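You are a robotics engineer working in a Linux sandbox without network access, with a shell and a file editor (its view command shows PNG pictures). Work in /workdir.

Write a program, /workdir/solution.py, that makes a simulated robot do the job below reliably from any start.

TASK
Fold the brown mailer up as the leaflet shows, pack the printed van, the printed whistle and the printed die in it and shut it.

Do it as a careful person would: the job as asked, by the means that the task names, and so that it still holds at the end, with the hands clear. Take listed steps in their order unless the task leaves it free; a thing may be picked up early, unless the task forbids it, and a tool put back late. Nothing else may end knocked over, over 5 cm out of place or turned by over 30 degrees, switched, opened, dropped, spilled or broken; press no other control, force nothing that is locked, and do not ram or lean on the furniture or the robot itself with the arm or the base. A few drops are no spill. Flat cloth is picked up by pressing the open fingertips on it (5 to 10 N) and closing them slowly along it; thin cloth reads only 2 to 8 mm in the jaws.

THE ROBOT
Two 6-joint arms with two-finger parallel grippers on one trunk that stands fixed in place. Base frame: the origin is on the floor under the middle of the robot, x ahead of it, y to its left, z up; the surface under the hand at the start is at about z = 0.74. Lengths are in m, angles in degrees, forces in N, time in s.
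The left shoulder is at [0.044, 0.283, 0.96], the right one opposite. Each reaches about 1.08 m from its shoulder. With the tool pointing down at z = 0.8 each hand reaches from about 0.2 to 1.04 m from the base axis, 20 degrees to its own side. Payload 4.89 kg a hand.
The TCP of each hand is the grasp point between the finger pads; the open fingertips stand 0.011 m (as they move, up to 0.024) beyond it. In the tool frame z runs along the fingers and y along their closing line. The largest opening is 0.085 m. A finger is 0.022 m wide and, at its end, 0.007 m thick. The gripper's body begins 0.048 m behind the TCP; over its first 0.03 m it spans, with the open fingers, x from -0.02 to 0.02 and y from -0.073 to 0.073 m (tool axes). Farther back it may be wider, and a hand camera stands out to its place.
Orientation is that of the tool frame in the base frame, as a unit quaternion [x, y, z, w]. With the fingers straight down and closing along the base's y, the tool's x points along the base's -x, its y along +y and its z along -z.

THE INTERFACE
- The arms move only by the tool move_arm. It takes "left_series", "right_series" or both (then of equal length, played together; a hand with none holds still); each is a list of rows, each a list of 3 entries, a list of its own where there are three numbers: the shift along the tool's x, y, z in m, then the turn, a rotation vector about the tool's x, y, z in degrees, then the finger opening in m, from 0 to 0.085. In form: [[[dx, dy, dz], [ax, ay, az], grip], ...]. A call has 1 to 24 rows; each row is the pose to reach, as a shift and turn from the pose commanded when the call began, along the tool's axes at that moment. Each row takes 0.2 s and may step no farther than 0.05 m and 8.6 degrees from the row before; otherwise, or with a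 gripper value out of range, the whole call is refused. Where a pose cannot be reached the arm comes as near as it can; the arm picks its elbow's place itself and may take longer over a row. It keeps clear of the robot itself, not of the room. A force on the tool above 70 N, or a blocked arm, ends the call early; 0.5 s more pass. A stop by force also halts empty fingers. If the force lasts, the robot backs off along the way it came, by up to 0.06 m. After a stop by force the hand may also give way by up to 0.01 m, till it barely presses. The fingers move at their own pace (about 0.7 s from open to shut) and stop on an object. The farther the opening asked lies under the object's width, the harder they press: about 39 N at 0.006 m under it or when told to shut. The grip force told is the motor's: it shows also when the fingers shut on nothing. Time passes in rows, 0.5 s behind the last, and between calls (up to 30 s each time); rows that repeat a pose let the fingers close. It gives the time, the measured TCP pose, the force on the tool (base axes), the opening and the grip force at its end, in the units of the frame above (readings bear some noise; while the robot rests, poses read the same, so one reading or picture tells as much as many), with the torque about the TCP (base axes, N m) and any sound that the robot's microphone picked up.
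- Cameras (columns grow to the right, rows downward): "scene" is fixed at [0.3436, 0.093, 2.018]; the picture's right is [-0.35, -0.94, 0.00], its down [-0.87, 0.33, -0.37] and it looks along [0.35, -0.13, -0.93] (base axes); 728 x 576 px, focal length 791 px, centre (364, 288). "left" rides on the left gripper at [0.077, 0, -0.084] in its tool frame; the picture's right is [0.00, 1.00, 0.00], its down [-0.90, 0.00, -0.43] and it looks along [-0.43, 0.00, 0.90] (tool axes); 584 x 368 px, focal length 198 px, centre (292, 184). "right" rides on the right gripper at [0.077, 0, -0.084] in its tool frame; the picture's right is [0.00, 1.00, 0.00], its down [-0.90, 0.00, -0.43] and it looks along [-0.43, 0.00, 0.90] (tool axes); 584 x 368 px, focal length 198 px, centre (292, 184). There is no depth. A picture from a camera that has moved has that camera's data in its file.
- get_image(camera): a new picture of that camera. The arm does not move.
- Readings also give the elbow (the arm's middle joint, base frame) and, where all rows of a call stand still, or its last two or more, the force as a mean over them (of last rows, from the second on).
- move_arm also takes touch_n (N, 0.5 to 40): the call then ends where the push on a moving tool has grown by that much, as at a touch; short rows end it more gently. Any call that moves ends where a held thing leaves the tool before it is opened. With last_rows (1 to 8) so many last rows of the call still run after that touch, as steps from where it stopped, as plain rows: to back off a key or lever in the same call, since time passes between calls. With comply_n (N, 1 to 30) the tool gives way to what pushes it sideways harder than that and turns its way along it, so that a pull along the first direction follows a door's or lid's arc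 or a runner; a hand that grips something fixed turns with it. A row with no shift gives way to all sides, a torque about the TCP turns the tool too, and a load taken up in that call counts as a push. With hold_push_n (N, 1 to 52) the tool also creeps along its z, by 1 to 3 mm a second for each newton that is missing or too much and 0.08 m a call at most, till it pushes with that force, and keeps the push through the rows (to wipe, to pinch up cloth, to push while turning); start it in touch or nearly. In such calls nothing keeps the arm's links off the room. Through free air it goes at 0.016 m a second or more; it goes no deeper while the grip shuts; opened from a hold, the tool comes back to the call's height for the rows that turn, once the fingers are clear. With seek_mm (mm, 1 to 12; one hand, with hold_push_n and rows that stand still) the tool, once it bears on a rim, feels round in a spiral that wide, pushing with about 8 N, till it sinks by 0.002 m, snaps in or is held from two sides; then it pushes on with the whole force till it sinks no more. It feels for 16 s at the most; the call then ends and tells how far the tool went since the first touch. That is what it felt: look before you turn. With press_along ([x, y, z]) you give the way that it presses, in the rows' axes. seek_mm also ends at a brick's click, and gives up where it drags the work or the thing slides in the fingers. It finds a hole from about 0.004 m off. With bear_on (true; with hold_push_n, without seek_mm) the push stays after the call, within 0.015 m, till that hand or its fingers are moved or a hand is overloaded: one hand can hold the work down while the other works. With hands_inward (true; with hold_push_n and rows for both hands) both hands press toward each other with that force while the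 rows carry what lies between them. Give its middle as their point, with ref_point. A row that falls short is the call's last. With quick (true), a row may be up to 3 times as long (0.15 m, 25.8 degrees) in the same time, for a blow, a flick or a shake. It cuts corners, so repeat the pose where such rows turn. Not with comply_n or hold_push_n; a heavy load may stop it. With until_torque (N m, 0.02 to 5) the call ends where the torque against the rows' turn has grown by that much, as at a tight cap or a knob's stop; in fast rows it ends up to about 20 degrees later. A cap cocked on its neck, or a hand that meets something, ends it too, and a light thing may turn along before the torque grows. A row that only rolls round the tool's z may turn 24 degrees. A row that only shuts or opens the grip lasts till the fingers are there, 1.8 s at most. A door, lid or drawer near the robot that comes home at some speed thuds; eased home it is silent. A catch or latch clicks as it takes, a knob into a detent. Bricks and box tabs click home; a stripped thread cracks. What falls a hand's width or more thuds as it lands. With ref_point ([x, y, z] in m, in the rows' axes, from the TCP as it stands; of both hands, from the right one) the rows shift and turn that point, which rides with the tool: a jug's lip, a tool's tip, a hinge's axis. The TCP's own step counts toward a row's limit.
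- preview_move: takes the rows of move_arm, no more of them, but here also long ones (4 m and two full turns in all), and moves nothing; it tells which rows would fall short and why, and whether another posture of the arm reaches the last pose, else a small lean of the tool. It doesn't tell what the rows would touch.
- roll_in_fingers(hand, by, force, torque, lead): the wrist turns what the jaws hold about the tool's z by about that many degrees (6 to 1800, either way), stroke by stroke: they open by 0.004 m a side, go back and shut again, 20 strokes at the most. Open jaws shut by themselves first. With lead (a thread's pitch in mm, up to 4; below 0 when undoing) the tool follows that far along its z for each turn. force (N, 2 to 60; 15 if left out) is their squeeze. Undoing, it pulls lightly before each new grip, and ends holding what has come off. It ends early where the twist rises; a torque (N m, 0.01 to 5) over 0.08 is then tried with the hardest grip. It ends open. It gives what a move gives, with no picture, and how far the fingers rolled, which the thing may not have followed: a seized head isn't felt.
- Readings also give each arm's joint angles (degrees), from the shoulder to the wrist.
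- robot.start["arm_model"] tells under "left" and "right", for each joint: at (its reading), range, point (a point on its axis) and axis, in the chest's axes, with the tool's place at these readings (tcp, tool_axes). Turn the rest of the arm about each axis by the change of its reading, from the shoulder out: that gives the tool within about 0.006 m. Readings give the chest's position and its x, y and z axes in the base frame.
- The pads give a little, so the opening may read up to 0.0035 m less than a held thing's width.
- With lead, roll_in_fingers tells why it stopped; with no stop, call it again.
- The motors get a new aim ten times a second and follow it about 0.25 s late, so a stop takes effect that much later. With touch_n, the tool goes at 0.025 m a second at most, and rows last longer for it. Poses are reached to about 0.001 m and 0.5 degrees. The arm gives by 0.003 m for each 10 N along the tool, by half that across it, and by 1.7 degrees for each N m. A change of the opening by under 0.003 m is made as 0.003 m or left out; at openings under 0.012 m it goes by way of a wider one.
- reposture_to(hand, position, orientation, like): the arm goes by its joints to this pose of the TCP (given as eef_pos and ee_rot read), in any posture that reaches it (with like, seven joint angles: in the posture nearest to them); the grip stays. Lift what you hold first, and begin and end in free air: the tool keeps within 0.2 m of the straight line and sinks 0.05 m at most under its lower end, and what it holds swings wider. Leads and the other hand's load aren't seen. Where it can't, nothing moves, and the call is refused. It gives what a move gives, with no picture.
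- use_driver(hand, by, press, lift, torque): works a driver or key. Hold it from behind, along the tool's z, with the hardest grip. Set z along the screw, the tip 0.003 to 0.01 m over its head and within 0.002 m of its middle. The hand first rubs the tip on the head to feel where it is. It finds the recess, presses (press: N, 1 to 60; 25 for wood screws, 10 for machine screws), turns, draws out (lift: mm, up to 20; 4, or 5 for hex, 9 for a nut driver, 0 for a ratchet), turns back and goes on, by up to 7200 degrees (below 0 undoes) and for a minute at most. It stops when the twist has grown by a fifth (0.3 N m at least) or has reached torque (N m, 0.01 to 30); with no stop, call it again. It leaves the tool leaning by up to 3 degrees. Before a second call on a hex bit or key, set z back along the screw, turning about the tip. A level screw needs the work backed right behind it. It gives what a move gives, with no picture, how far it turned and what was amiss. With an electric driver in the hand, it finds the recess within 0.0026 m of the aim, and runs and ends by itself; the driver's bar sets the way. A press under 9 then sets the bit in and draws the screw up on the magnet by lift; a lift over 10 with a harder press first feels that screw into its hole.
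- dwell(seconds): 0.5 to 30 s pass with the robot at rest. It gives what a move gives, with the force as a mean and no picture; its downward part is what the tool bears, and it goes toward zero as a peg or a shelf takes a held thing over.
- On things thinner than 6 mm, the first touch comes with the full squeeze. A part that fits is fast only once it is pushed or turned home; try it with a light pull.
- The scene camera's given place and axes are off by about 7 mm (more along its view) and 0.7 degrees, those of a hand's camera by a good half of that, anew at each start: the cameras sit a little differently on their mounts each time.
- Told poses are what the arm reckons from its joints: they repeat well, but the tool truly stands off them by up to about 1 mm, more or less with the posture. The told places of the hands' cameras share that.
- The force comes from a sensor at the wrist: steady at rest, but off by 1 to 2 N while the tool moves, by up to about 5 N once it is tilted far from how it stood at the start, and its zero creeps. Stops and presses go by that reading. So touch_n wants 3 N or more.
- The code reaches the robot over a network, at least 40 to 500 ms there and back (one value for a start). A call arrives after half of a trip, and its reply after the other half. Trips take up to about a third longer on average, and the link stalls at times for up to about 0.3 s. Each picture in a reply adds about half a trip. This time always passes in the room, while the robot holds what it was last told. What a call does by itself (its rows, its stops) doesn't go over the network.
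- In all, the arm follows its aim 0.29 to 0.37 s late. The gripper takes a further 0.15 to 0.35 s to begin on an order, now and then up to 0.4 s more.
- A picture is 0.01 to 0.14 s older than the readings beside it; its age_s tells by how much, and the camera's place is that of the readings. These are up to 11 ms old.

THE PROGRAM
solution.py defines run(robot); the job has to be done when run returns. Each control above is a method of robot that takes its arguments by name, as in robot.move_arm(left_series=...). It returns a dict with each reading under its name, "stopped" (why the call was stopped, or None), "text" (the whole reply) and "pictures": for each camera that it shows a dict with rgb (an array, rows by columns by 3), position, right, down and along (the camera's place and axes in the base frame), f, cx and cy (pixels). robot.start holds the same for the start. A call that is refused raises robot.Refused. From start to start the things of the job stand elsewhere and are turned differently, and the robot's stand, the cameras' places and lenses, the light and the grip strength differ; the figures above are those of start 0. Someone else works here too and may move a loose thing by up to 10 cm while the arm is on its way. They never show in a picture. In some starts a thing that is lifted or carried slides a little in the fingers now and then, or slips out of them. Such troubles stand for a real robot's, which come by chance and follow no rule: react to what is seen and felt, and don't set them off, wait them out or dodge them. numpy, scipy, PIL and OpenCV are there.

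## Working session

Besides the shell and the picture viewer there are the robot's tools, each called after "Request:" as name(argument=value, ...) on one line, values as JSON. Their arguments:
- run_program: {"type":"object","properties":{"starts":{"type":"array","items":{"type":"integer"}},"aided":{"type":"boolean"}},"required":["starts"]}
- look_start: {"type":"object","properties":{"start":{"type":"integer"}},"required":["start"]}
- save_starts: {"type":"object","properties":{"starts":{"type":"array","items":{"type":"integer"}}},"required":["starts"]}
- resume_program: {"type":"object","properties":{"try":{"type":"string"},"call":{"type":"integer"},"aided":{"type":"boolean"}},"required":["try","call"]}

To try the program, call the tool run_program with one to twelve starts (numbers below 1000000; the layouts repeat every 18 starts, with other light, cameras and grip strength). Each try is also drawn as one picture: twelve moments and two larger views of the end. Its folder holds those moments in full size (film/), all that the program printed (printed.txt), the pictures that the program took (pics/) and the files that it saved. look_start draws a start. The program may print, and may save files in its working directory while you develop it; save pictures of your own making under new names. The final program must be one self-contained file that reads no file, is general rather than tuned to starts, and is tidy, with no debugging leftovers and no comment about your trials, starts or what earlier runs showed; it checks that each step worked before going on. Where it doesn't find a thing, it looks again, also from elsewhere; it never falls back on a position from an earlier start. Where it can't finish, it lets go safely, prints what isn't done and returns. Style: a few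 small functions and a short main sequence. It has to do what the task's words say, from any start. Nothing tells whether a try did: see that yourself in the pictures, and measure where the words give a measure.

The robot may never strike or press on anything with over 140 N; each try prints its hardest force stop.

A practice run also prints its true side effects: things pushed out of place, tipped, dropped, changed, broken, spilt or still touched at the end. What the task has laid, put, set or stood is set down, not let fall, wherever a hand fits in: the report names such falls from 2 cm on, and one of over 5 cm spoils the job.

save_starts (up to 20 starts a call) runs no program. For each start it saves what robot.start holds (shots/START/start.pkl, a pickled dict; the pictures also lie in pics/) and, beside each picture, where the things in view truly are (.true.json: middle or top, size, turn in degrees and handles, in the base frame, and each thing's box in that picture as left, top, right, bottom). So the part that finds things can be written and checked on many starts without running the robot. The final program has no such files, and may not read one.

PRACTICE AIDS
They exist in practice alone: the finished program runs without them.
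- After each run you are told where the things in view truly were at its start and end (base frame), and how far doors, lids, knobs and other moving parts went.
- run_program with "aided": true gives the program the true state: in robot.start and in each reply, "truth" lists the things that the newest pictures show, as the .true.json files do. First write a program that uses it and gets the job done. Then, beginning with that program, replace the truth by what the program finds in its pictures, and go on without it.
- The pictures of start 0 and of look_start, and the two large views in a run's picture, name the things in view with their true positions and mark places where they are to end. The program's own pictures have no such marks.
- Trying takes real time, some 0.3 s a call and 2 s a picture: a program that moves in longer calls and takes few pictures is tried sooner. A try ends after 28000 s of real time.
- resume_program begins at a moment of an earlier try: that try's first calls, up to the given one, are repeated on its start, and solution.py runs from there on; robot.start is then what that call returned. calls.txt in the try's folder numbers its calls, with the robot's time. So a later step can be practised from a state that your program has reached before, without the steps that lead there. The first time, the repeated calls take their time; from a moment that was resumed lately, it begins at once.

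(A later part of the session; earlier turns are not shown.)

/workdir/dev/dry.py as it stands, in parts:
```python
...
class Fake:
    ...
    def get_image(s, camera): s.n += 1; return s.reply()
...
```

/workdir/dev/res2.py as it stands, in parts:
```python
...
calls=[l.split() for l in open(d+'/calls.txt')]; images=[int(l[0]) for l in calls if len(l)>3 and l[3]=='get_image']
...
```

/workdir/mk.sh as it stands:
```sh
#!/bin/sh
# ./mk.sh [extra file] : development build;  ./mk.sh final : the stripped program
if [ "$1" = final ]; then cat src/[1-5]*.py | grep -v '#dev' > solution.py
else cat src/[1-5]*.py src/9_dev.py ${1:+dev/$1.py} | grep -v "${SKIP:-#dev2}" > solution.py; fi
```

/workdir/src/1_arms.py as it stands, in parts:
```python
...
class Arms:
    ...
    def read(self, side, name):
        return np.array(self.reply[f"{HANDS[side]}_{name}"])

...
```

View /tmp/strip.png

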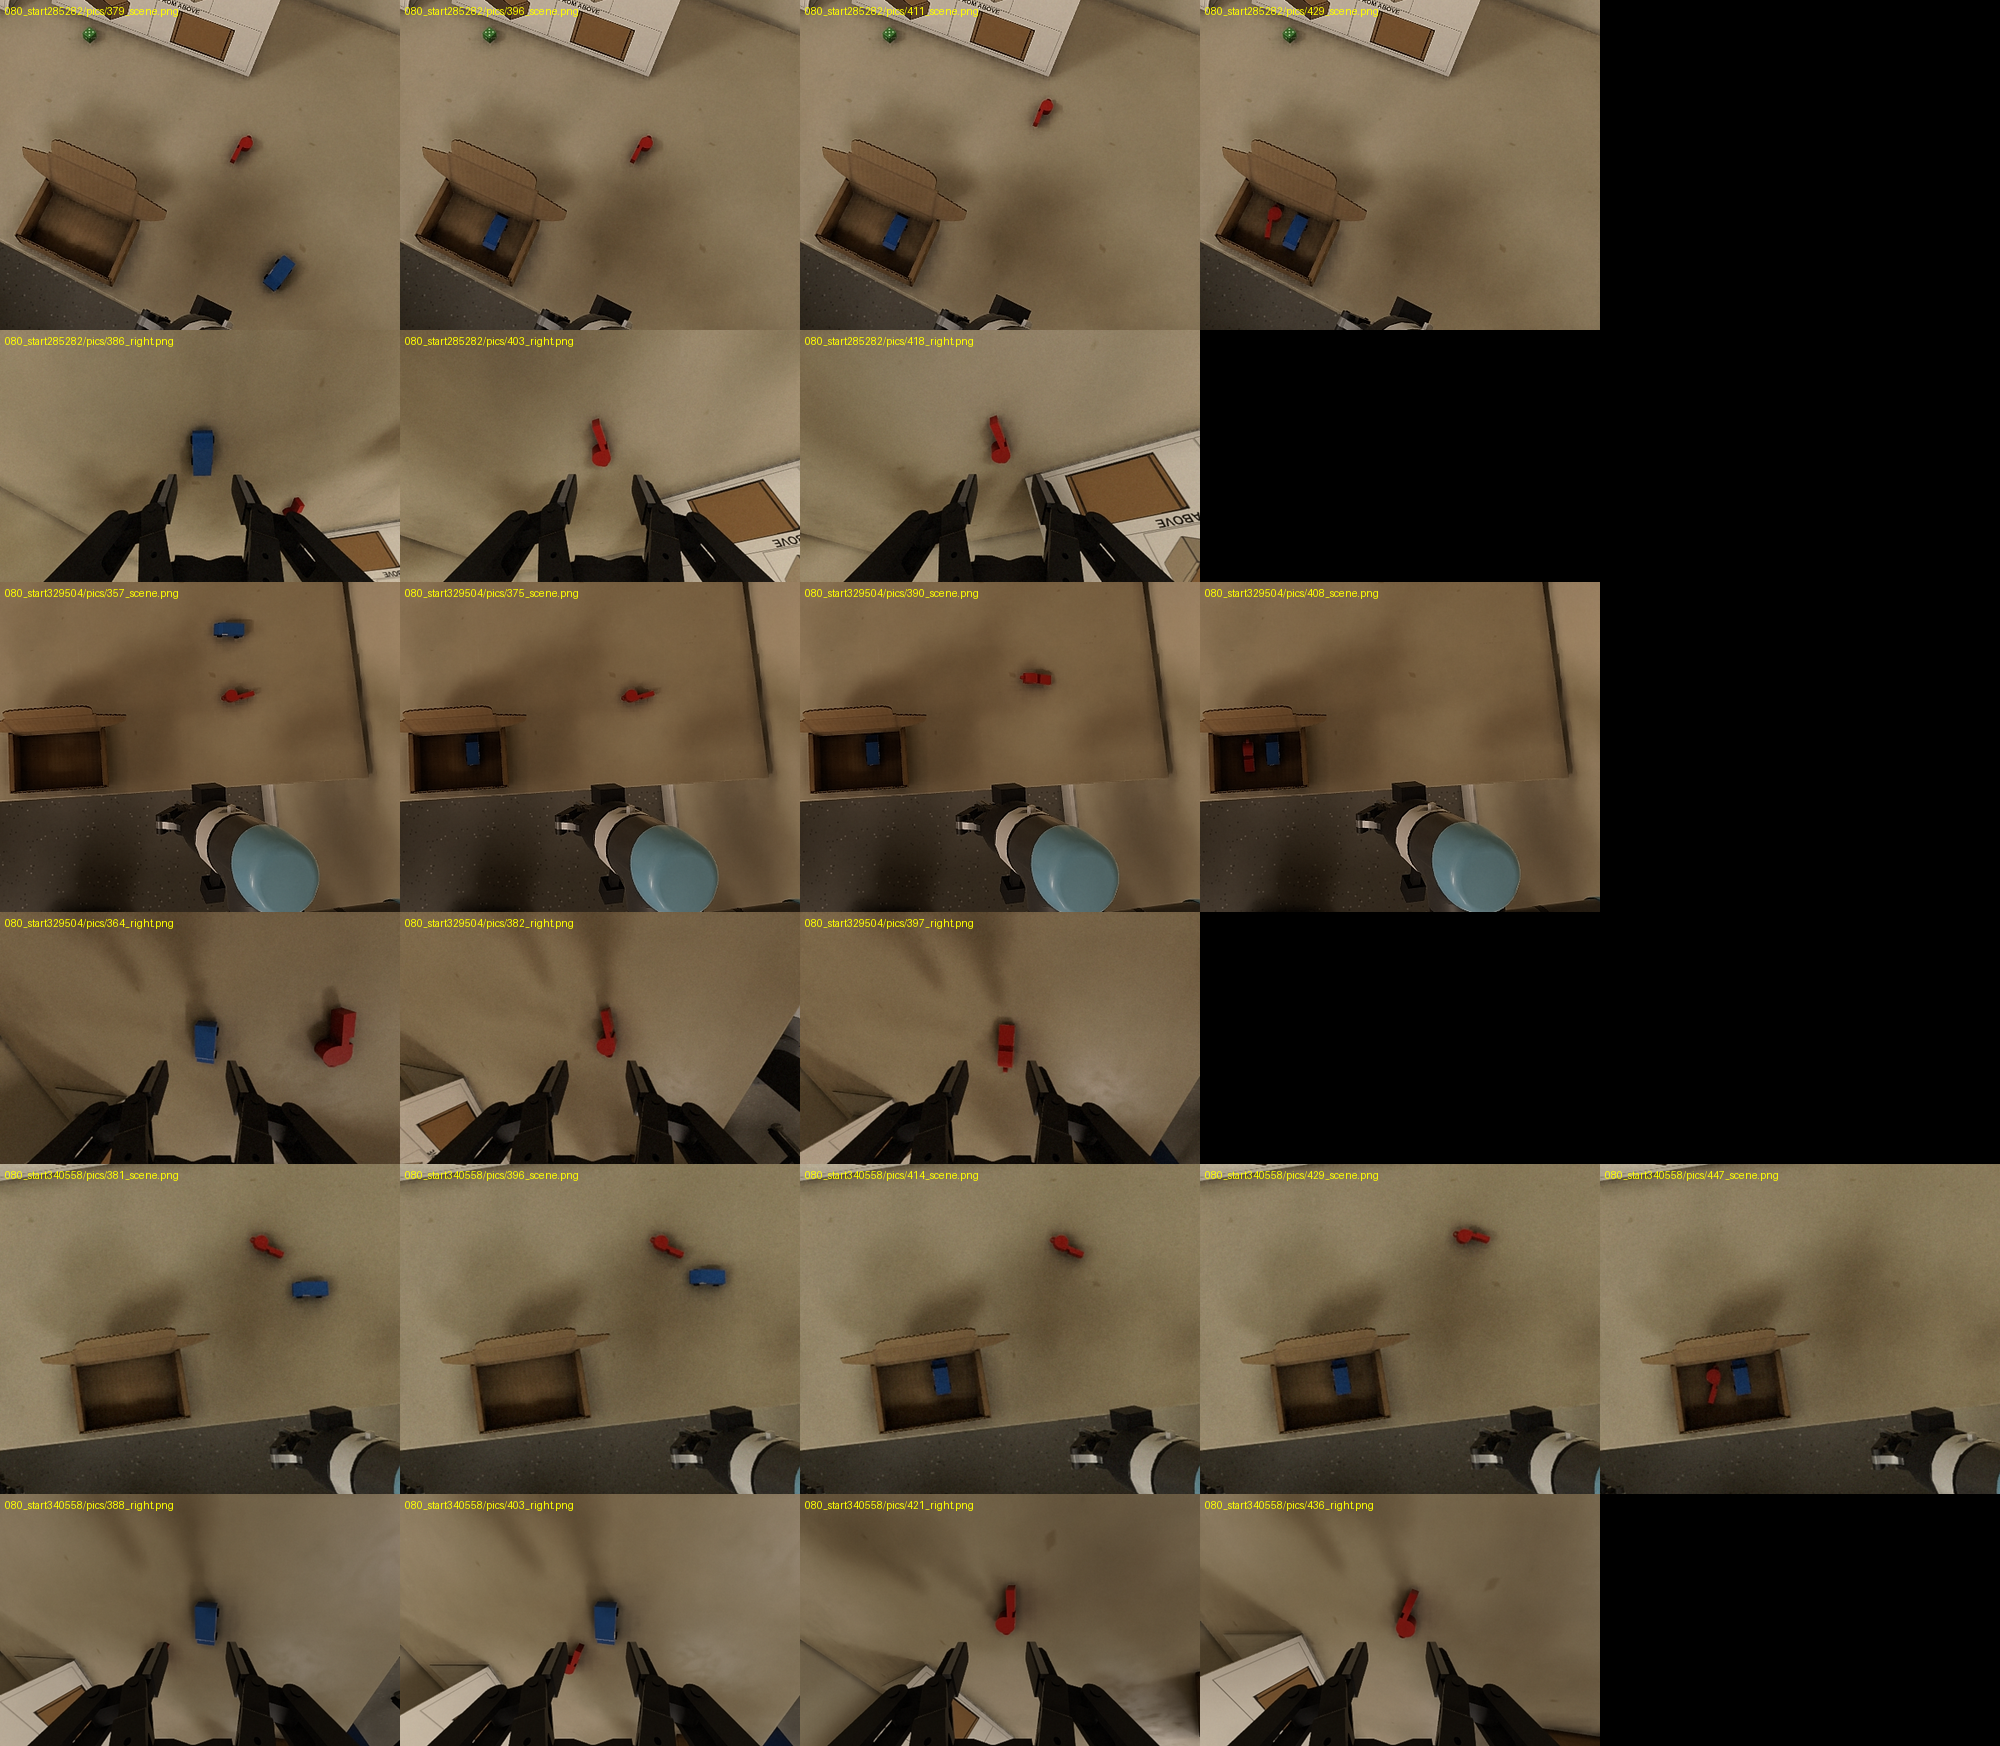

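```bash
cd /workdir && python - <<'E'
import re
for s in (285282,329504,340558):
    L=[l.split() for l in open(f'runs/080_start{s}/calls.txt').read().strip().split('\n')]
    t=''.join(l[3][0] for l in L)
    print(s)
    for m in re.finditer('gggm+gmg(?:mg)?(m+)(?=ggg)',t):
        a,b=m.start(1),m.end(1)
        print('  first call',a+1,[round(float(L[i][1])-float(L[i-1][1]),1) for i in range(a,b)])
E
cat dev/res2.py; cat src/9_dev.py
```

```text
285282
  first call 10 [1.1, 1.6, 1.3, 2.2, 2.1, 1.6, 1.9, 2.0, 2.3]
  first call 344 [1.1, 2.5, 1.2, 2.9, 4.6, 1.6, 1.8, 2.1, 2.0]
  first call 361 [1.1, 1.6, 1.3, 2.5, 2.2, 2.0, 3.1]
  first call 376 [1.1, 1.6, 1.3, 2.4, 5.5, 0.8, 1.8, 1.8, 2.1, 2.2]
  first call 394 [1.3, 1.6, 1.2, 2.4, 5.5, 1.0, 1.5, 1.8, 2.1, 2.2]
329504
  first call 12 [1.2, 1.8, 1.8, 2.8, 2.6, 1.7, 2.4, 2.2, 3.8]
  first call 29 [1.2, 1.8, 1.4, 2.6, 2.2, 1.7, 2.2, 2.2, 3.0]
  first call 323 [1.3, 1.7, 1.8, 2.4, 5.6, 2.2, 1.5, 2.0, 2.2, 2.2]
  first call 341 [1.3, 1.7, 2.0, 2.5, 1.7, 2.0, 3.6]
  first call 356 [1.3, 1.8, 1.8, 2.6, 5.6, 2.0, 1.8, 2.4, 2.2, 2.4]
  first call 374 [1.3, 1.8, 1.4, 2.6, 6.5, 1.5, 1.5, 3.1, 2.3, 2.4]
340558
  first call 10 [1.3, 1.8, 1.8, 2.3, 2.2, 1.6, 2.2, 2.2, 3.8]
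  first call 346 [1.3, 1.8, 1.8, 2.6, 1.7, 2.0, 3.2]
  first call 361 [1.3, 1.8, 1.8, 2.6, 5.6, 1.8, 1.5, 2.0, 2.2, 2.2]
  first call 379 [1.4, 1.7, 1.4, 2.4, 1.9, 2.0, 3.0]
  first call 394 [1.3, 1.7, 2.0, 2.5, 5.6, 2.6, 1.6, 2.0, 2.2, 2.4]
  first call 412 [1.3, 1.8, 1.4, 2.6, 5.6, 1.2, 1.6, 1.8, 2.2, 2.4]
"""res2.py RUN FIRST_STEP [LAST]: like res.py for a run without a log; prints the call to resume from"""
src=open('/workdir/dev/hyp2.py').read().split("def cases")[0]; exec(src)
def log(*a): pass
d=glob.glob(f'/workdir/runs/{sys.argv[1]}')[0]; first=int(sys.argv[2]); last=int(sys.argv[3]) if len(sys.argv)>3 else 99
P=sorted(glob.glob(d+'/pics/*.png'))[3:]; cam=[p[:-4].split('_')[-1] for p in P]
tri=[i for i in range(len(P)-2) if cam[i:i+3]==['scene','left','right']]
E={c:np.zeros(6) for c in ('scene','left','right')}
def L(i): return load(P[i],E[cam[i]])
# the calibration is the last triple that is followed by a left and a right picture
c=[i for i in tri if cam[i+3:i+5]==['left','right']][-1]
vs=[L(i) for i in range(c,c+5)]
box=fit_mailer(vs[:1],search_mailer(vs[0],{},range(-180,180,5)),{},calibrate=True)[0]
box=fit_mailer(vs[:3],box,{},calibrate=True)[0]; box=fit_mailer(vs,box,{},calibrate=True)[0]
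later=[i for i in tri if i>c]
for k in range(first): i=later[k]; box,seen=recognise([L(i+j) for j in range(3)],box,[states[k+1]]) if k>=first-3 else (box,0)
calls=[l.split() for l in open(d+'/calls.txt')]; images=[int(l[0]) for l in calls if len(l)>3 and l[3]=='get_image']
print("call",images[i+2],box.origin,box.turn,{k:v.round(2) for k,v in E.items()})
open("/workdir/dev/g2.py","w").write(f'''
def run(robot):
    arms = Arms(robot); arms.errors = {{k: np.array(v) for k, v in { {k:v.round(3).tolist() for k,v in E.items()} }.items()}}
    box = Place({box.origin[0]}, {box.origin[1]}, {box.turn}); folds = {{}}; steps = FOLDING + [None] + SHUTTING
    for s in steps[:{first}]: folds.update(s[3] if s else {{}})
    try:
        for s in steps[{first}:{last} + 1]:
            if s: box, folds = work_through(arms, box, folds, [s])
            else: box = pack(arms, box, folds)
        log("DONE")
    except Failed as trouble:
        log("FAILED", arms.n, trouble); arms.views("scene", "left", "right"); arms.withdraw()
''')

np.set_printoptions(suppress=True, linewidth=220)
def log(*a):
    with open("log.txt", "a") as f: print(*a, file=f)
def text(arms):
    with open("texts.txt", "a") as f: print(arms.n, arms.reply["text"], file=f)
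    if "heard" in arms.reply["text"]: log("   ", arms.n, [l for l in arms.reply["text"].split("\n") if "heard" in l])
def note(arms, r):
    for t in r.get("truth", []) or []: arms.T[t["name"].replace("brown mailer ", "")] = dict(t, n=arms.n)
def _views(self, *cameras):
    out = []
    for c in cameras:
        r = self.listen(self.robot.get_image(camera=c)); self.n += 1; note(self, r); ("heard" in r["text"]) and log("    heard in picture", self.n); out.append(View(c, r["pictures"][c], self.errors[c]))
    return out
Arms.views = _views
def truth(arms, name):
    m = arms.T.get("printed " + name); return m and f"true {-m['centre'][1] * 1000:.0f} {m['centre'][0] * 1000:.0f} {m['centre'][2] * 1000 - 740:.0f} {wrap(m['yaw'], 180):.0f} tilt {m['tilt']}"
def state(arms, n):
    m = arms.T.get("brown mailer")
    if not m: return ""
    return " ".join("".join(w[0] for w in k.split()) + f"={t['now']:.0f}" + ("" if t["n"] > n else "?") for k, t in sorted(arms.T.items()) if "now" in t and abs(t["now"]) > 0.5) + \
        f" | {-m['centre'][1] * 1000:.0f} {m['centre'][0] * 1000:.0f} {wrap(m['yaw'] + 90):.0f} tilt {m['tilt']}" + ("" if m["n"] > n else "?")
def short(k): return k[0] if isinstance(k, str) else "rl"[k[1] < 0] + "".join(w[0] for w in k[0].split())
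def report(arms, tag, box, folds, match, views=()):
    log(f"[{arms.n}] t={arms.reply['clock']} SEEN {box.origin[:2].round(1)} {box.turn:.1f} m={match:.2f}", " ".join(f"{short(k)}={v:.0f}" for k, v in folds.items()))
    if arms.T: log("     true", state(arms, arms.n - 3))
def show(arms, side, tag, *cams):
    m = arms.measured(side, arms.aim[side][6])
    log(f"[{arms.n}] {tag} {HANDS[side][0]} {np.round(m[:5])} e={np.round(m[:3] - arms.aim[side][:3], 1)} F={np.round(arms.force(side))} w={arms.gap(side):.1f}", (arms.reply["stopped"] or "")[:40])
    if cams and arms.T and PEEK:
        n = arms.n; arms.views(*cams); log("     ", state(arms, n))
PEEK = True
```

```bash
cd /workdir && cmp solution.py /tmp/final_079.py && cat > solution.py <<'E'
def run(robot):
    keep = ("stop", "left the", "heard", "right_eef", "right_grip", "row")
    print("\n".join(l[:300] for l in robot.start["text"].split("\n") if any(k in l for k in keep)))
    print("stopped:", robot.start["stopped"])
E
```

```text
(no output)
```

Request:
resume_program(try="080_start285282", call=365)

```text
start 285282: the program ran to its end; ended at 682 s after 0 calls; force stops 0; side effects: none; picture: runs/081_start285282/film.png
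truly, at the start (base frame, m): brown mailer middle [0.727, 0.006, 0.741], turned -66.0 degrees; printed van middle [0.736, -0.26, 0.75], turned 167.0 degrees; brown mailer inside top [0.73, 0.007, 0.743], turned -66.0 degrees; printed whistle middle [0.915, -0.212, 0.748], turned -3.0 degrees; printed die middle [1.008, 0.144, 0.75], turned -16.0 degrees; brown mailer left inner wall middle [0.656, 0.167, 0.741], turned to -0.0 degrees (shut 90.0, open 0.0); brown mailer left wall top middle [0.668, 0.138, 0.741], turned to -0.0 degrees (shut 90.0, open 0.0); brown mailer left outer wall middle [0.681, 0.109, 0.741], turned to -0.0 degrees (shut 90.0, open 0.0); brown mailer left back ear middle [0.758, 0.131, 0.741], turned to 0.0 degrees (shut 90.0, open 0.0); nozzle middle [0.775, 0.335, 0.761], turned -90.0 degrees; nozzle holder middle [0.771, 0.335, 0.749], turned -90.0 degrees; brown mailer left front ear middle [0.613, 0.068, 0.741], turned to -0.0 degrees (shut 90.0, open 0.0); brown mailer left lid wing middle [0.835, 0.155, 0.741], turned to 0.0 degrees (shut 90.0, open 0.0); brown mailer back wall middle [0.8, 0.038, 0.741], turned to -0.0 degrees (shut 90.0, open 0.0); brown mailer front wall middle [0.653, -0.027, 0.741], turned to 0.0 degrees (shut 90.0, open 0.0); brown mailer lid middle [0.873, 0.07, 0.741], turned to -0.0 degrees (shut 90.0, open 0.0)
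truly, at the end (base frame, m): brown mailer middle [0.65, -0.023, 0.741], turned -89.0 degrees; printed van middle [0.664, -0.046, 0.753], turned -179.0 degrees; brown mailer inside top [0.654, -0.023, 0.743], turned -89.0 degrees; printed whistle middle [0.984, -0.188, 0.748], turned 2.0 degrees; printed die middle [1.008, 0.144, 0.75], turned -16.0 degrees; brown mailer left wall top middle [0.648, 0.057, 0.799], turned to 93.1 degrees (shut 90.0, open 0.0); brown mailer left lid wing middle [0.706, 0.071, 0.849], turned to 0.0 degrees (shut 90.0, open 0.0); brown mailer left front ear middle [0.619, 0.056, 0.769], turned to 89.4 degrees (shut 90.0, open 0.0); brown mailer left outer wall middle [0.648, 0.06, 0.771], turned to 89.5 degrees (shut 90.0, open 0.0); brown mailer left inner wall middle [0.648, 0.053, 0.771], turned to 86.2 degrees (shut 90.0, open 0.0); brown mailer left back ear middle [0.677, 0.058, 0.769], turned to 89.4 degrees (shut 90.0, open 0.0); brown mailer right lid wing middle [0.71, -0.115, 0.849], turned to 0.0 degrees (shut 90.0, open 0.0); brown mailer tuck flap middle [0.718, -0.022, 0.924], turned to -0.6 degrees (shut 90.0, open 0.0); brown mailer front wall middle [0.598, -0.024, 0.77], turned to 89.4 degrees (shut 90.0, open 0.0); brown mailer lid middle [0.708, -0.022, 0.849], turned to -6.4 degrees (shut 90.0, open 0.0); brown mailer right back ear middle [0.681, -0.103, 0.769], turned to 89.4 degrees (shut 90.0, open 0.0)
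truly, parts that move: brown mailer left inner wall turns from 90 (shut) to 0 (open) degrees: -0 at the start, -0.2 to 106.9 on the way, 86.2 at the end; brown mailer left wall top turns from 90 (shut) to 0 (open) degrees: -0 at the start, -0 to 95 on the way, 93.1 at the end; brown mailer left outer wall turns from 90 (shut) to 0 (open) degrees: -0 at the start, -0.1 to 90.4 on the way, 89.5 at the end; brown mailer left back ear turns from 90 (shut) to 0 (open) degrees: 0 at the start, -39.9 to 164.5 on the way, 89.4 at the end; brown mailer left front ear turns from 90 (shut) to 0 (open) degrees: -0 at the start, -72.2 to 166.7 on the way, 89.4 at the end; brown mailer left lid wing turns from 90 (shut) to 0 (open) degrees: 0 at the start, 0 to 0 on the way, 0 at the end; brown mailer back wall turns from 90 (shut) to 0 (open) degrees: -0 at the start, -0 to 162 on the way, 89.4 at the end; brown mailer front wall turns from 90 (shut) to 0 (open) degrees: 0 at the start, 0 to 159.6 on the way, 89.4 at the end
right_eef_pos: [0.9211, -0.2123, 0.7666]
right_grip_width: 0.0367
right_gripper_force: 0.0
stopped: None
```

Request:
resume_program(try="080_start329504", call=345)

```text
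start 329504: the program ran to its end; ended at 714 s after 0 calls; force stops 0; side effects: none; picture: runs/082_start329504/film.png
truly, at the start (base frame, m): brown mailer middle [0.722, -0.06, 0.741], turned -96.0 degrees; printed van middle [0.879, -0.351, 0.75], turned 83.0 degrees; brown mailer inside top [0.726, -0.06, 0.743], turned -96.0 degrees; printed whistle middle [0.798, -0.273, 0.748], turned 116.0 degrees; printed die middle [0.868, 0.106, 0.75], turned -35.0 degrees; brown mailer left inner wall middle [0.74, 0.115, 0.741], turned to -0.0 degrees (shut 90.0, open 0.0); brown mailer left front ear middle [0.654, 0.05, 0.741], turned to -0.0 degrees (shut 90.0, open 0.0); brown mailer left wall top middle [0.737, 0.084, 0.741], turned to -0.0 degrees (shut 90.0, open 0.0); brown mailer left outer wall middle [0.734, 0.052, 0.741], turned to -0.0 degrees (shut 90.0, open 0.0); brown mailer right inner wall middle [0.705, -0.236, 0.741], turned to -0.0 degrees (shut 90.0, open 0.0); brown mailer left back ear middle [0.811, 0.034, 0.741], turned to 0.0 degrees (shut 90.0, open 0.0); brown mailer front wall middle [0.643, -0.052, 0.741], turned to 0.0 degrees (shut 90.0, open 0.0); brown mailer right wall top middle [0.708, -0.204, 0.741], turned to -0.0 degrees (shut 90.0, open 0.0); brown mailer right front ear middle [0.633, -0.154, 0.741], turned to -0.0 degrees (shut 90.0, open 0.0); nozzle middle [0.775, 0.385, 0.761], turned -90.0 degrees; brown mailer right outer wall middle [0.711, -0.172, 0.741], turned to -0.0 degrees (shut 90.0, open 0.0)
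truly, at the end (base frame, m): brown mailer middle [0.652, -0.022, 0.741], turned -90.0 degrees; printed van middle [0.67, -0.045, 0.753], turned 1.0 degrees; brown mailer inside top [0.656, -0.022, 0.743], turned -90.0 degrees; printed whistle middle [0.784, -0.353, 0.747], turned 83.0 degrees; printed die middle [0.862, 0.181, 0.75], turned -35.0 degrees; brown mailer left wall top middle [0.651, 0.059, 0.799], turned to 93.1 degrees (shut 90.0, open 0.0); brown mailer left lid wing middle [0.709, 0.072, 0.849], turned to 0.0 degrees (shut 90.0, open 0.0); brown mailer left front ear middle [0.622, 0.058, 0.769], turned to 89.4 degrees (shut 90.0, open 0.0); brown mailer right lid wing middle [0.709, -0.115, 0.849], turned to 0.0 degrees (shut 90.0, open 0.0); brown mailer left outer wall middle [0.651, 0.062, 0.771], turned to 89.5 degrees (shut 90.0, open 0.0); brown mailer left inner wall middle [0.651, 0.055, 0.771], turned to 86.2 degrees (shut 90.0, open 0.0); brown mailer left back ear middle [0.681, 0.059, 0.769], turned to 89.4 degrees (shut 90.0, open 0.0); brown mailer right back ear middle [0.681, -0.102, 0.769], turned to 89.4 degrees (shut 90.0, open 0.0); brown mailer right wall top middle [0.652, -0.102, 0.799], turned to 92.5 degrees (shut 90.0, open 0.0); brown mailer right outer wall middle [0.652, -0.105, 0.771], turned to 89.5 degrees (shut 90.0, open 0.0); brown mailer right inner wall middle [0.652, -0.098, 0.771], turned to 86.7 degrees (shut 90.0, open 0.0)
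truly, parts that move: brown mailer left inner wall turns from 90 (shut) to 0 (open) degrees: -0 at the start, -0.1 to 107.5 on the way, 86.2 at the end; brown mailer left front ear turns from 90 (shut) to 0 (open) degrees: -0 at the start, -71.2 to 167.5 on the way, 89.4 at the end; brown mailer left wall top turns from 90 (shut) to 0 (open) degrees: -0 at the start, -0 to 98.2 on the way, 93.1 at the end; brown mailer left outer wall turns from 90 (shut) to 0 (open) degrees: -0 at the start, -0 to 90.4 on the way, 89.5 at the end; brown mailer right inner wall turns from 90 (shut) to 0 (open) degrees: -0 at the start, -0 to 106.7 on the way, 86.7 at the end; brown mailer left back ear turns from 90 (shut) to 0 (open) degrees: 0 at the start, -40.3 to 161.9 on the way, 89.4 at the end; brown mailer front wall turns from 90 (shut) to 0 (open) degrees: 0 at the start, 0 to 159.3 on the way, 89.4 at the end; brown mailer right wall top turns from 90 (shut) to 0 (open) degrees: -0 at the start, -0 to 95.1 on the way, 92.5 at the end
right_eef_pos: [0.7475, -0.3243, 0.8107]
right_grip_width: 0.0096
right_gripper_force: 0.1
stopped in row 5 (right hand): the held thing left the tool; the commanded pose is now the measured one
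stopped: stopped in row 5 (right hand): the held thing left the tool; the commanded pose is now the measured one
```

Request:
resume_program(try="080_start340558", call=350)

```text
start 340558: the program ran to its end; ended at 733 s after 0 calls; force stops 0; side effects: none; picture: runs/083_start340558/film.png
truly, at the start (base frame, m): brown mailer middle [0.807, -0.053, 0.741], turned 50.0 degrees; printed van middle [0.7, -0.286, 0.75], turned 84.0 degrees; brown mailer inside top [0.804, -0.051, 0.743], turned 50.0 degrees; printed whistle middle [0.865, -0.274, 0.748], turned 62.0 degrees; printed die middle [0.89, 0.268, 0.75], turned -121.0 degrees; brown mailer tuck flap middle [0.627, 0.096, 0.741], turned to -0.0 degrees (shut 90.0, open 0.0); brown mailer right lid wing middle [0.744, 0.12, 0.741], turned to 0.0 degrees (shut 90.0, open 0.0); brown mailer lid middle [0.685, 0.049, 0.741], turned to -0.0 degrees (shut 90.0, open 0.0); brown mailer left lid wing middle [0.625, -0.023, 0.741], turned to 0.0 degrees (shut 90.0, open 0.0); brown mailer back wall middle [0.745, -0.002, 0.741], turned to -0.0 degrees (shut 90.0, open 0.0); brown mailer right back ear middle [0.812, 0.076, 0.741], turned to 0.0 degrees (shut 90.0, open 0.0); brown mailer left inner wall middle [0.695, -0.189, 0.741], turned to -0.0 degrees (shut 90.0, open 0.0); brown mailer left back ear middle [0.681, -0.082, 0.741], turned to 0.0 degrees (shut 90.0, open 0.0); brown mailer left wall top middle [0.715, -0.165, 0.741], turned to -0.0 degrees (shut 90.0, open 0.0); nozzle middle [0.775, 0.385, 0.761], turned -90.0 degrees; brown mailer right outer wall middle [0.879, 0.033, 0.741], turned to -0.0 degrees (shut 90.0, open 0.0)
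truly, at the end (base frame, m): brown mailer middle [0.653, -0.019, 0.741], turned -88.0 degrees; printed van middle [0.804, -0.33, 0.75], turned 82.0 degrees; brown mailer inside top [0.657, -0.018, 0.743], turned -88.0 degrees; printed whistle middle [0.865, -0.274, 0.748], turned 62.0 degrees; printed die middle [0.89, 0.268, 0.75], turned -121.0 degrees; brown mailer left wall top middle [0.651, 0.062, 0.799], turned to 91.2 degrees (shut 90.0, open 0.0); brown mailer left lid wing middle [0.708, 0.076, 0.849], turned to 0.1 degrees (shut 90.0, open 0.0); brown mailer left front ear middle [0.622, 0.061, 0.769], turned to 89.4 degrees (shut 90.0, open 0.0); brown mailer right lid wing middle [0.714, -0.11, 0.849], turned to 0.0 degrees (shut 90.0, open 0.0); brown mailer left outer wall middle [0.651, 0.065, 0.771], turned to 89.5 degrees (shut 90.0, open 0.0); brown mailer left inner wall middle [0.651, 0.058, 0.771], turned to 88.1 degrees (shut 90.0, open 0.0); brown mailer left back ear middle [0.68, 0.062, 0.769], turned to 89.4 degrees (shut 90.0, open 0.0); brown mailer right back ear middle [0.685, -0.098, 0.769], turned to 89.4 degrees (shut 90.0, open 0.0); brown mailer right wall top middle [0.656, -0.099, 0.8], turned to 90.4 degrees (shut 90.0, open 0.0); brown mailer right outer wall middle [0.656, -0.102, 0.771], turned to 89.5 degrees (shut 90.0, open 0.0); brown mailer right inner wall middle [0.656, -0.095, 0.771], turned to 88.9 degrees (shut 90.0, open 0.0)
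truly, parts that move: brown mailer tuck flap turns from 90 (shut) to 0 (open) degrees: -0 at the start, -0.9 to 10 on the way, -0.6 at the end; brown mailer right lid wing turns from 90 (shut) to 0 (open) degrees: 0 at the start, 0 to 0.1 on the way, 0 at the end; brown mailer lid turns from 90 (shut) to 0 (open) degrees: -0 at the start, -33 to 121.6 on the way, -5.9 at the end; brown mailer left lid wing turns from 90 (shut) to 0 (open) degrees: 0 at the start, 0 to 0.1 on the way, 0.1 at the end; brown mailer back wall turns from 90 (shut) to 0 (open) degrees: -0 at the start, -0 to 162 on the way, 89.4 at the end; brown mailer right back ear turns from 90 (shut) to 0 (open) degrees: 0 at the start, -78.9 to 169.1 on the way, 89.4 at the end; brown mailer left inner wall turns from 90 (shut) to 0 (open) degrees: -0 at the start, -0.3 to 107.7 on the way, 88.1 at the end; brown mailer left back ear turns from 90 (shut) to 0 (open) degrees: 0 at the start, -40.2 to 164.2 on the way, 89.4 at the end
right_eef_pos: [0.7777, -0.3109, 0.8128]
right_grip_width: 0.0101
right_gripper_force: 0.0
stopped in row 5 (right hand): the held thing left the tool; the commanded pose is now the measured one
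stopped: stopped in row 5 (right hand): the held thing left the tool; the commanded pose is now the measured one
```

Request:
resume_program(try="080_start340558", call=383)

```text
start 340558: the program ran to its end; ended at 793 s after 0 calls; force stops 0; side effects: pk van on the floor; pk van was dropped, not set down; picture: runs/084_start340558/film.png
truly, at the start (base frame, m): brown mailer middle [0.807, -0.053, 0.741], turned 50.0 degrees; printed van middle [0.7, -0.286, 0.75], turned 84.0 degrees; brown mailer inside top [0.804, -0.051, 0.743], turned 50.0 degrees; printed whistle middle [0.865, -0.274, 0.748], turned 62.0 degrees; printed die middle [0.89, 0.268, 0.75], turned -121.0 degrees; brown mailer tuck flap middle [0.627, 0.096, 0.741], turned to -0.0 degrees (shut 90.0, open 0.0); brown mailer right lid wing middle [0.744, 0.12, 0.741], turned to 0.0 degrees (shut 90.0, open 0.0); brown mailer lid middle [0.685, 0.049, 0.741], turned to -0.0 degrees (shut 90.0, open 0.0); brown mailer left lid wing middle [0.625, -0.023, 0.741], turned to 0.0 degrees (shut 90.0, open 0.0); brown mailer back wall middle [0.745, -0.002, 0.741], turned to -0.0 degrees (shut 90.0, open 0.0); brown mailer right back ear middle [0.812, 0.076, 0.741], turned to 0.0 degrees (shut 90.0, open 0.0); brown mailer left inner wall middle [0.695, -0.189, 0.741], turned to -0.0 degrees (shut 90.0, open 0.0); brown mailer left back ear middle [0.681, -0.082, 0.741], turned to 0.0 degrees (shut 90.0, open 0.0); brown mailer left wall top middle [0.715, -0.165, 0.741], turned to -0.0 degrees (shut 90.0, open 0.0); nozzle middle [0.775, 0.385, 0.761], turned -90.0 degrees; brown mailer right outer wall middle [0.879, 0.033, 0.741], turned to -0.0 degrees (shut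 90.0, open 0.0)
truly, at the end (base frame, m): brown mailer middle [0.655, -0.018, 0.741], turned -89.0 degrees; printed van middle [0.172, 0.367, 0.013], turned 99.0 degrees; brown mailer inside top [0.659, -0.017, 0.743], turned -89.0 degrees; printed die middle [0.89, 0.268, 0.75], turned -121.0 degrees; brown mailer tuck flap middle [0.72, -0.017, 0.924], turned to -0.6 degrees (shut 90.0, open 0.0); brown mailer left wall top middle [0.653, 0.063, 0.799], turned to 91.2 degrees (shut 90.0, open 0.0); brown mailer left lid wing middle [0.711, 0.076, 0.849], turned to 0.1 degrees (shut 90.0, open 0.0); brown mailer left outer wall middle [0.653, 0.066, 0.771], turned to 89.5 degrees (shut 90.0, open 0.0); brown mailer left inner wall middle [0.654, 0.059, 0.771], turned to 88.1 degrees (shut 90.0, open 0.0); brown mailer lid middle [0.712, -0.017, 0.849], turned to -5.6 degrees (shut 90.0, open 0.0); brown mailer front wall middle [0.603, -0.018, 0.77], turned to 89.4 degrees (shut 90.0, open 0.0); brown mailer right lid wing middle [0.713, -0.11, 0.849], turned to 0.0 degrees (shut 90.0, open 0.0); brown mailer back wall middle [0.706, -0.017, 0.771], turned to 89.4 degrees (shut 90.0, open 0.0); brown mailer right wall top middle [0.656, -0.098, 0.8], turned to 90.4 degrees (shut 90.0, open 0.0); leaflet middle [1.133, -0.032, 0.873], turned -87.0 degrees; brown mailer right inner wall middle [0.656, -0.094, 0.771], turned to 88.9 degrees (shut 90.0, open 0.0)
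truly, parts that move: brown mailer tuck flap turns from 90 (shut) to 0 (open) degrees: -0 at the start, -0.6 to -0 on the way, -0.6 at the end; brown mailer right lid wing turns from 90 (shut) to 0 (open) degrees: 0 at the start, 0 to 0 on the way, 0 at the end; brown mailer lid turns from 90 (shut) to 0 (open) degrees: -0 at the start, -5.9 to -0 on the way, -5.6 at the end; brown mailer left lid wing turns from 90 (shut) to 0 (open) degrees: 0 at the start, 0 to 0.1 on the way, 0.1 at the end; brown mailer back wall turns from 90 (shut) to 0 (open) degrees: -0 at the start, -0 to 89.4 on the way, 89.4 at the end; brown mailer right back ear turns from 90 (shut) to 0 (open) degrees: 0 at the start, 0 to 0 on the way, 0 at the end; brown mailer left inner wall turns from 90 (shut) to 0 (open) degrees: -0 at the start, -0 to 88.1 on the way, 88.1 at the end; brown mailer left back ear turns from 90 (shut) to 0 (open) degrees: 0 at the start, 0 to 0 on the way, 0 at the end
right_eef_pos: [0.8859, 0.0089, 1.0308]
right_grip_width: 0.0088
right_gripper_force: 0.0
stopped: None
```

```bash
cd /workdir && cp /tmp/final_079.py solution.py && for d in runs/08[1-4]_*; do echo "== $d"; cat $d/printed.txt; done
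```

```text
== runs/081_start285282
right_eef_pos: [0.9211, -0.2123, 0.7666]
right_grip_width: 0.0367
right_gripper_force: 0.0
stopped: None
== runs/082_start329504
right_eef_pos: [0.7475, -0.3243, 0.8107]
right_grip_width: 0.0096
right_gripper_force: 0.1
stopped in row 5 (right hand): the held thing left the tool; the commanded pose is now the measured one
stopped: stopped in row 5 (right hand): the held thing left the tool; the commanded pose is now the measured one
== runs/083_start340558
right_eef_pos: [0.7777, -0.3109, 0.8128]
right_grip_width: 0.0101
right_gripper_force: 0.0
stopped in row 5 (right hand): the held thing left the tool; the commanded pose is now the measured one
stopped: stopped in row 5 (right hand): the held thing left the tool; the commanded pose is now the measured one
== runs/084_start340558
right_eef_pos: [0.8859, 0.0089, 1.0308]
right_grip_width: 0.0088
right_gripper_force: 0.0
stopped: None
```

```bash
cd /workdir && cat > solution.py <<'E'
def run(robot):
    r = robot.start
    print(r["right_eef_pos"], r["right_grip_width"], r["right_wrist_force"], r["stopped"])
    for t in robot.get_image(camera="right").get("truth", []):
        if "whistle" in t["name"]: print(t["centre"], t["yaw"], t["tilt"])
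E
```

```text
(no output)
```

Request:
resume_program(try="080_start285282", call=363, aided=true)

```text
start 285282: the program ran to its end; ended at 678 s after 1 calls; force stops 0; side effects: none; picture: runs/085_start285282/film.png
truly, at the start (base frame, m): brown mailer middle [0.727, 0.006, 0.741], turned -66.0 degrees; printed van middle [0.736, -0.26, 0.75], turned 167.0 degrees; brown mailer inside top [0.73, 0.007, 0.743], turned -66.0 degrees; printed whistle middle [0.915, -0.212, 0.748], turned -3.0 degrees; printed die middle [1.008, 0.144, 0.75], turned -16.0 degrees; brown mailer left inner wall middle [0.656, 0.167, 0.741], turned to -0.0 degrees (shut 90.0, open 0.0); brown mailer left wall top middle [0.668, 0.138, 0.741], turned to -0.0 degrees (shut 90.0, open 0.0); brown mailer left outer wall middle [0.681, 0.109, 0.741], turned to -0.0 degrees (shut 90.0, open 0.0); brown mailer left back ear middle [0.758, 0.131, 0.741], turned to 0.0 degrees (shut 90.0, open 0.0); nozzle middle [0.775, 0.335, 0.761], turned -90.0 degrees; nozzle holder middle [0.771, 0.335, 0.749], turned -90.0 degrees; brown mailer left front ear middle [0.613, 0.068, 0.741], turned to -0.0 degrees (shut 90.0, open 0.0); brown mailer left lid wing middle [0.835, 0.155, 0.741], turned to 0.0 degrees (shut 90.0, open 0.0); brown mailer back wall middle [0.8, 0.038, 0.741], turned to -0.0 degrees (shut 90.0, open 0.0); brown mailer front wall middle [0.653, -0.027, 0.741], turned to 0.0 degrees (shut 90.0, open 0.0); brown mailer lid middle [0.873, 0.07, 0.741], turned to -0.0 degrees (shut 90.0, open 0.0)
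truly, at the end (base frame, m): brown mailer middle [0.65, -0.023, 0.741], turned -89.0 degrees; printed van middle [0.664, -0.046, 0.753], turned -179.0 degrees; brown mailer inside top [0.654, -0.023, 0.743], turned -89.0 degrees; printed whistle middle [0.984, -0.188, 0.748], turned 2.0 degrees; printed die middle [1.008, 0.144, 0.75], turned -16.0 degrees; brown mailer left wall top middle [0.648, 0.057, 0.799], turned to 93.1 degrees (shut 90.0, open 0.0); brown mailer left lid wing middle [0.706, 0.071, 0.849], turned to 0.0 degrees (shut 90.0, open 0.0); brown mailer left front ear middle [0.619, 0.056, 0.769], turned to 89.4 degrees (shut 90.0, open 0.0); brown mailer left outer wall middle [0.648, 0.06, 0.771], turned to 89.5 degrees (shut 90.0, open 0.0); brown mailer left inner wall middle [0.648, 0.053, 0.771], turned to 86.2 degrees (shut 90.0, open 0.0); brown mailer left back ear middle [0.677, 0.058, 0.769], turned to 89.4 degrees (shut 90.0, open 0.0); brown mailer right lid wing middle [0.71, -0.115, 0.849], turned to 0.0 degrees (shut 90.0, open 0.0); brown mailer tuck flap middle [0.718, -0.022, 0.924], turned to -0.6 degrees (shut 90.0, open 0.0); brown mailer front wall middle [0.598, -0.024, 0.77], turned to 89.4 degrees (shut 90.0, open 0.0); brown mailer lid middle [0.708, -0.022, 0.849], turned to -6.4 degrees (shut 90.0, open 0.0); brown mailer right back ear middle [0.681, -0.103, 0.769], turned to 89.4 degrees (shut 90.0, open 0.0)
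truly, parts that move: brown mailer left inner wall turns from 90 (shut) to 0 (open) degrees: -0 at the start, -0.2 to 106.9 on the way, 86.2 at the end; brown mailer left wall top turns from 90 (shut) to 0 (open) degrees: -0 at the start, -0 to 95 on the way, 93.1 at the end; brown mailer left outer wall turns from 90 (shut) to 0 (open) degrees: -0 at the start, -0.1 to 90.4 on the way, 89.5 at the end; brown mailer left back ear turns from 90 (shut) to 0 (open) degrees: 0 at the start, -39.9 to 164.5 on the way, 89.4 at the end; brown mailer left front ear turns from 90 (shut) to 0 (open) degrees: -0 at the start, -72.2 to 166.7 on the way, 89.4 at the end; brown mailer left lid wing turns from 90 (shut) to 0 (open) degrees: 0 at the start, 0 to 0 on the way, 0 at the end; brown mailer back wall turns from 90 (shut) to 0 (open) degrees: -0 at the start, -0 to 162 on the way, 89.4 at the end; brown mailer front wall turns from 90 (shut) to 0 (open) degrees: 0 at the start, 0 to 159.6 on the way, 89.4 at the end
[0.9213, -0.2121, 0.7664] 0.0328 [0.5, 0.4, 4.2] None
[0.984, -0.188, 0.748] 2.0 0
```

```bash
cd /workdir && cp /tmp/final_079.py solution.py && cat runs/085_*/printed.txt; ls runs/085_*/pics; cat dev/pk.py; cat dev/pks.sh
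```

```text
[0.9213, -0.2121, 0.7664] 0.0328 [0.5, 0.4, 4.2] None
[0.984, -0.188, 0.748] 2.0 0
412_right.json
412_right.png

def run(robot):
    arms = Arms(robot)
    box, views = find_blank(arms, Place(STATION_X, 645))
    station = Place(STATION_X, 700)
    def move(name, spot, turn):
        "until it has been carried along the route"
        done = []
        def route(side, offset):
            done.append(1)
            return [grip_way(side, Place(0, 0, turn), np.array(spot, float), 22, h) for h in (45, 20)]
        for _ in range(4):
            found = look_for(arms, name, station, step_back(arms, station))
            attempt(arms, name, put, name, found, route)
            if done: return True
        log("GAVE UP")
    move("van", (330, 800), 0)
    all(move("whistle", spot, turn) for spot, turn in [((445, 1050), 45), ((410, 1095), 85), ((330, 1105), -60), ((500, 1050), 30), ((440, 1060), 60), ((330, 1080), 89), ((450, 1070), 45), ((400, 1120), 0), ((420, 700), 0)])
    all(move("van", spot, turn) for spot, turn in [((400, 1100), 88), ((440, 1060), 45), ((330, 1100), -55), ((330, 1080), 75), ((330, 950), 0)])
for d in runs/$1_start*; do echo == $d; grep "gripped\| 45 \|held\|heard\|fetch\|TROUB\|GAVE" $d/log.txt | sed 's/ *over \(\w*\) 45 None/@\1 NONE/; s/ *over \(\w*\) .*true/@\1/; s/\[[0-9]*\] //; s/e=\[0. 0. 0.\].*w=/w=/; s/fetching.*/FETCH /; s/e=\[.* \([-0-9.]*\) *\] F=.*w=/ez=\1 w=/; s/  */ /g' | cut -c1-100 | tr -d '\n' | tr '@' '\n'; echo; done
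```

```bash
cd /workdir && ./mk.sh final && cmp solution.py /tmp/final_079.py && echo "identical to the tested file" && python -c "
import importlib.util as u
s=u.spec_from_file_location('s','solution.py');m=u.module_from_spec(s);s.loader.exec_module(m);print(m.run)" && grep -n "#" solution.py | grep -v "# -----" ; grep -c "" solution.py
```

```text
identical to the tested file
<function run at 0x7fa5a224d760>
251:# Each panel of the flat blank, from the middle of its floor with the lid toward +y:
252:# the panel that it hangs on, a point on that crease, the crease's axis, and its outline.
284:# An item's strongest colour channel, by how much that leads, its size, how far from its middle it is thickest, and
285:# how far the fingers sink before they shut, so that both fingertips of a leaning hand reach a low item's sides.
662:# Where the right hand may press on the blank, on an ear or an outer wall; the left hand presses opposite.
897:    arms.press(-side, box.R @ X, 2, zero[-side])  # With less friction on the ears, the tab sinks all the way.
996:# Each step of the leaflet: its name, what does it, on which side, and the angles at which it leaves the creases.
997:# The first of these creases is the one that tells whether the step worked.
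1058
```

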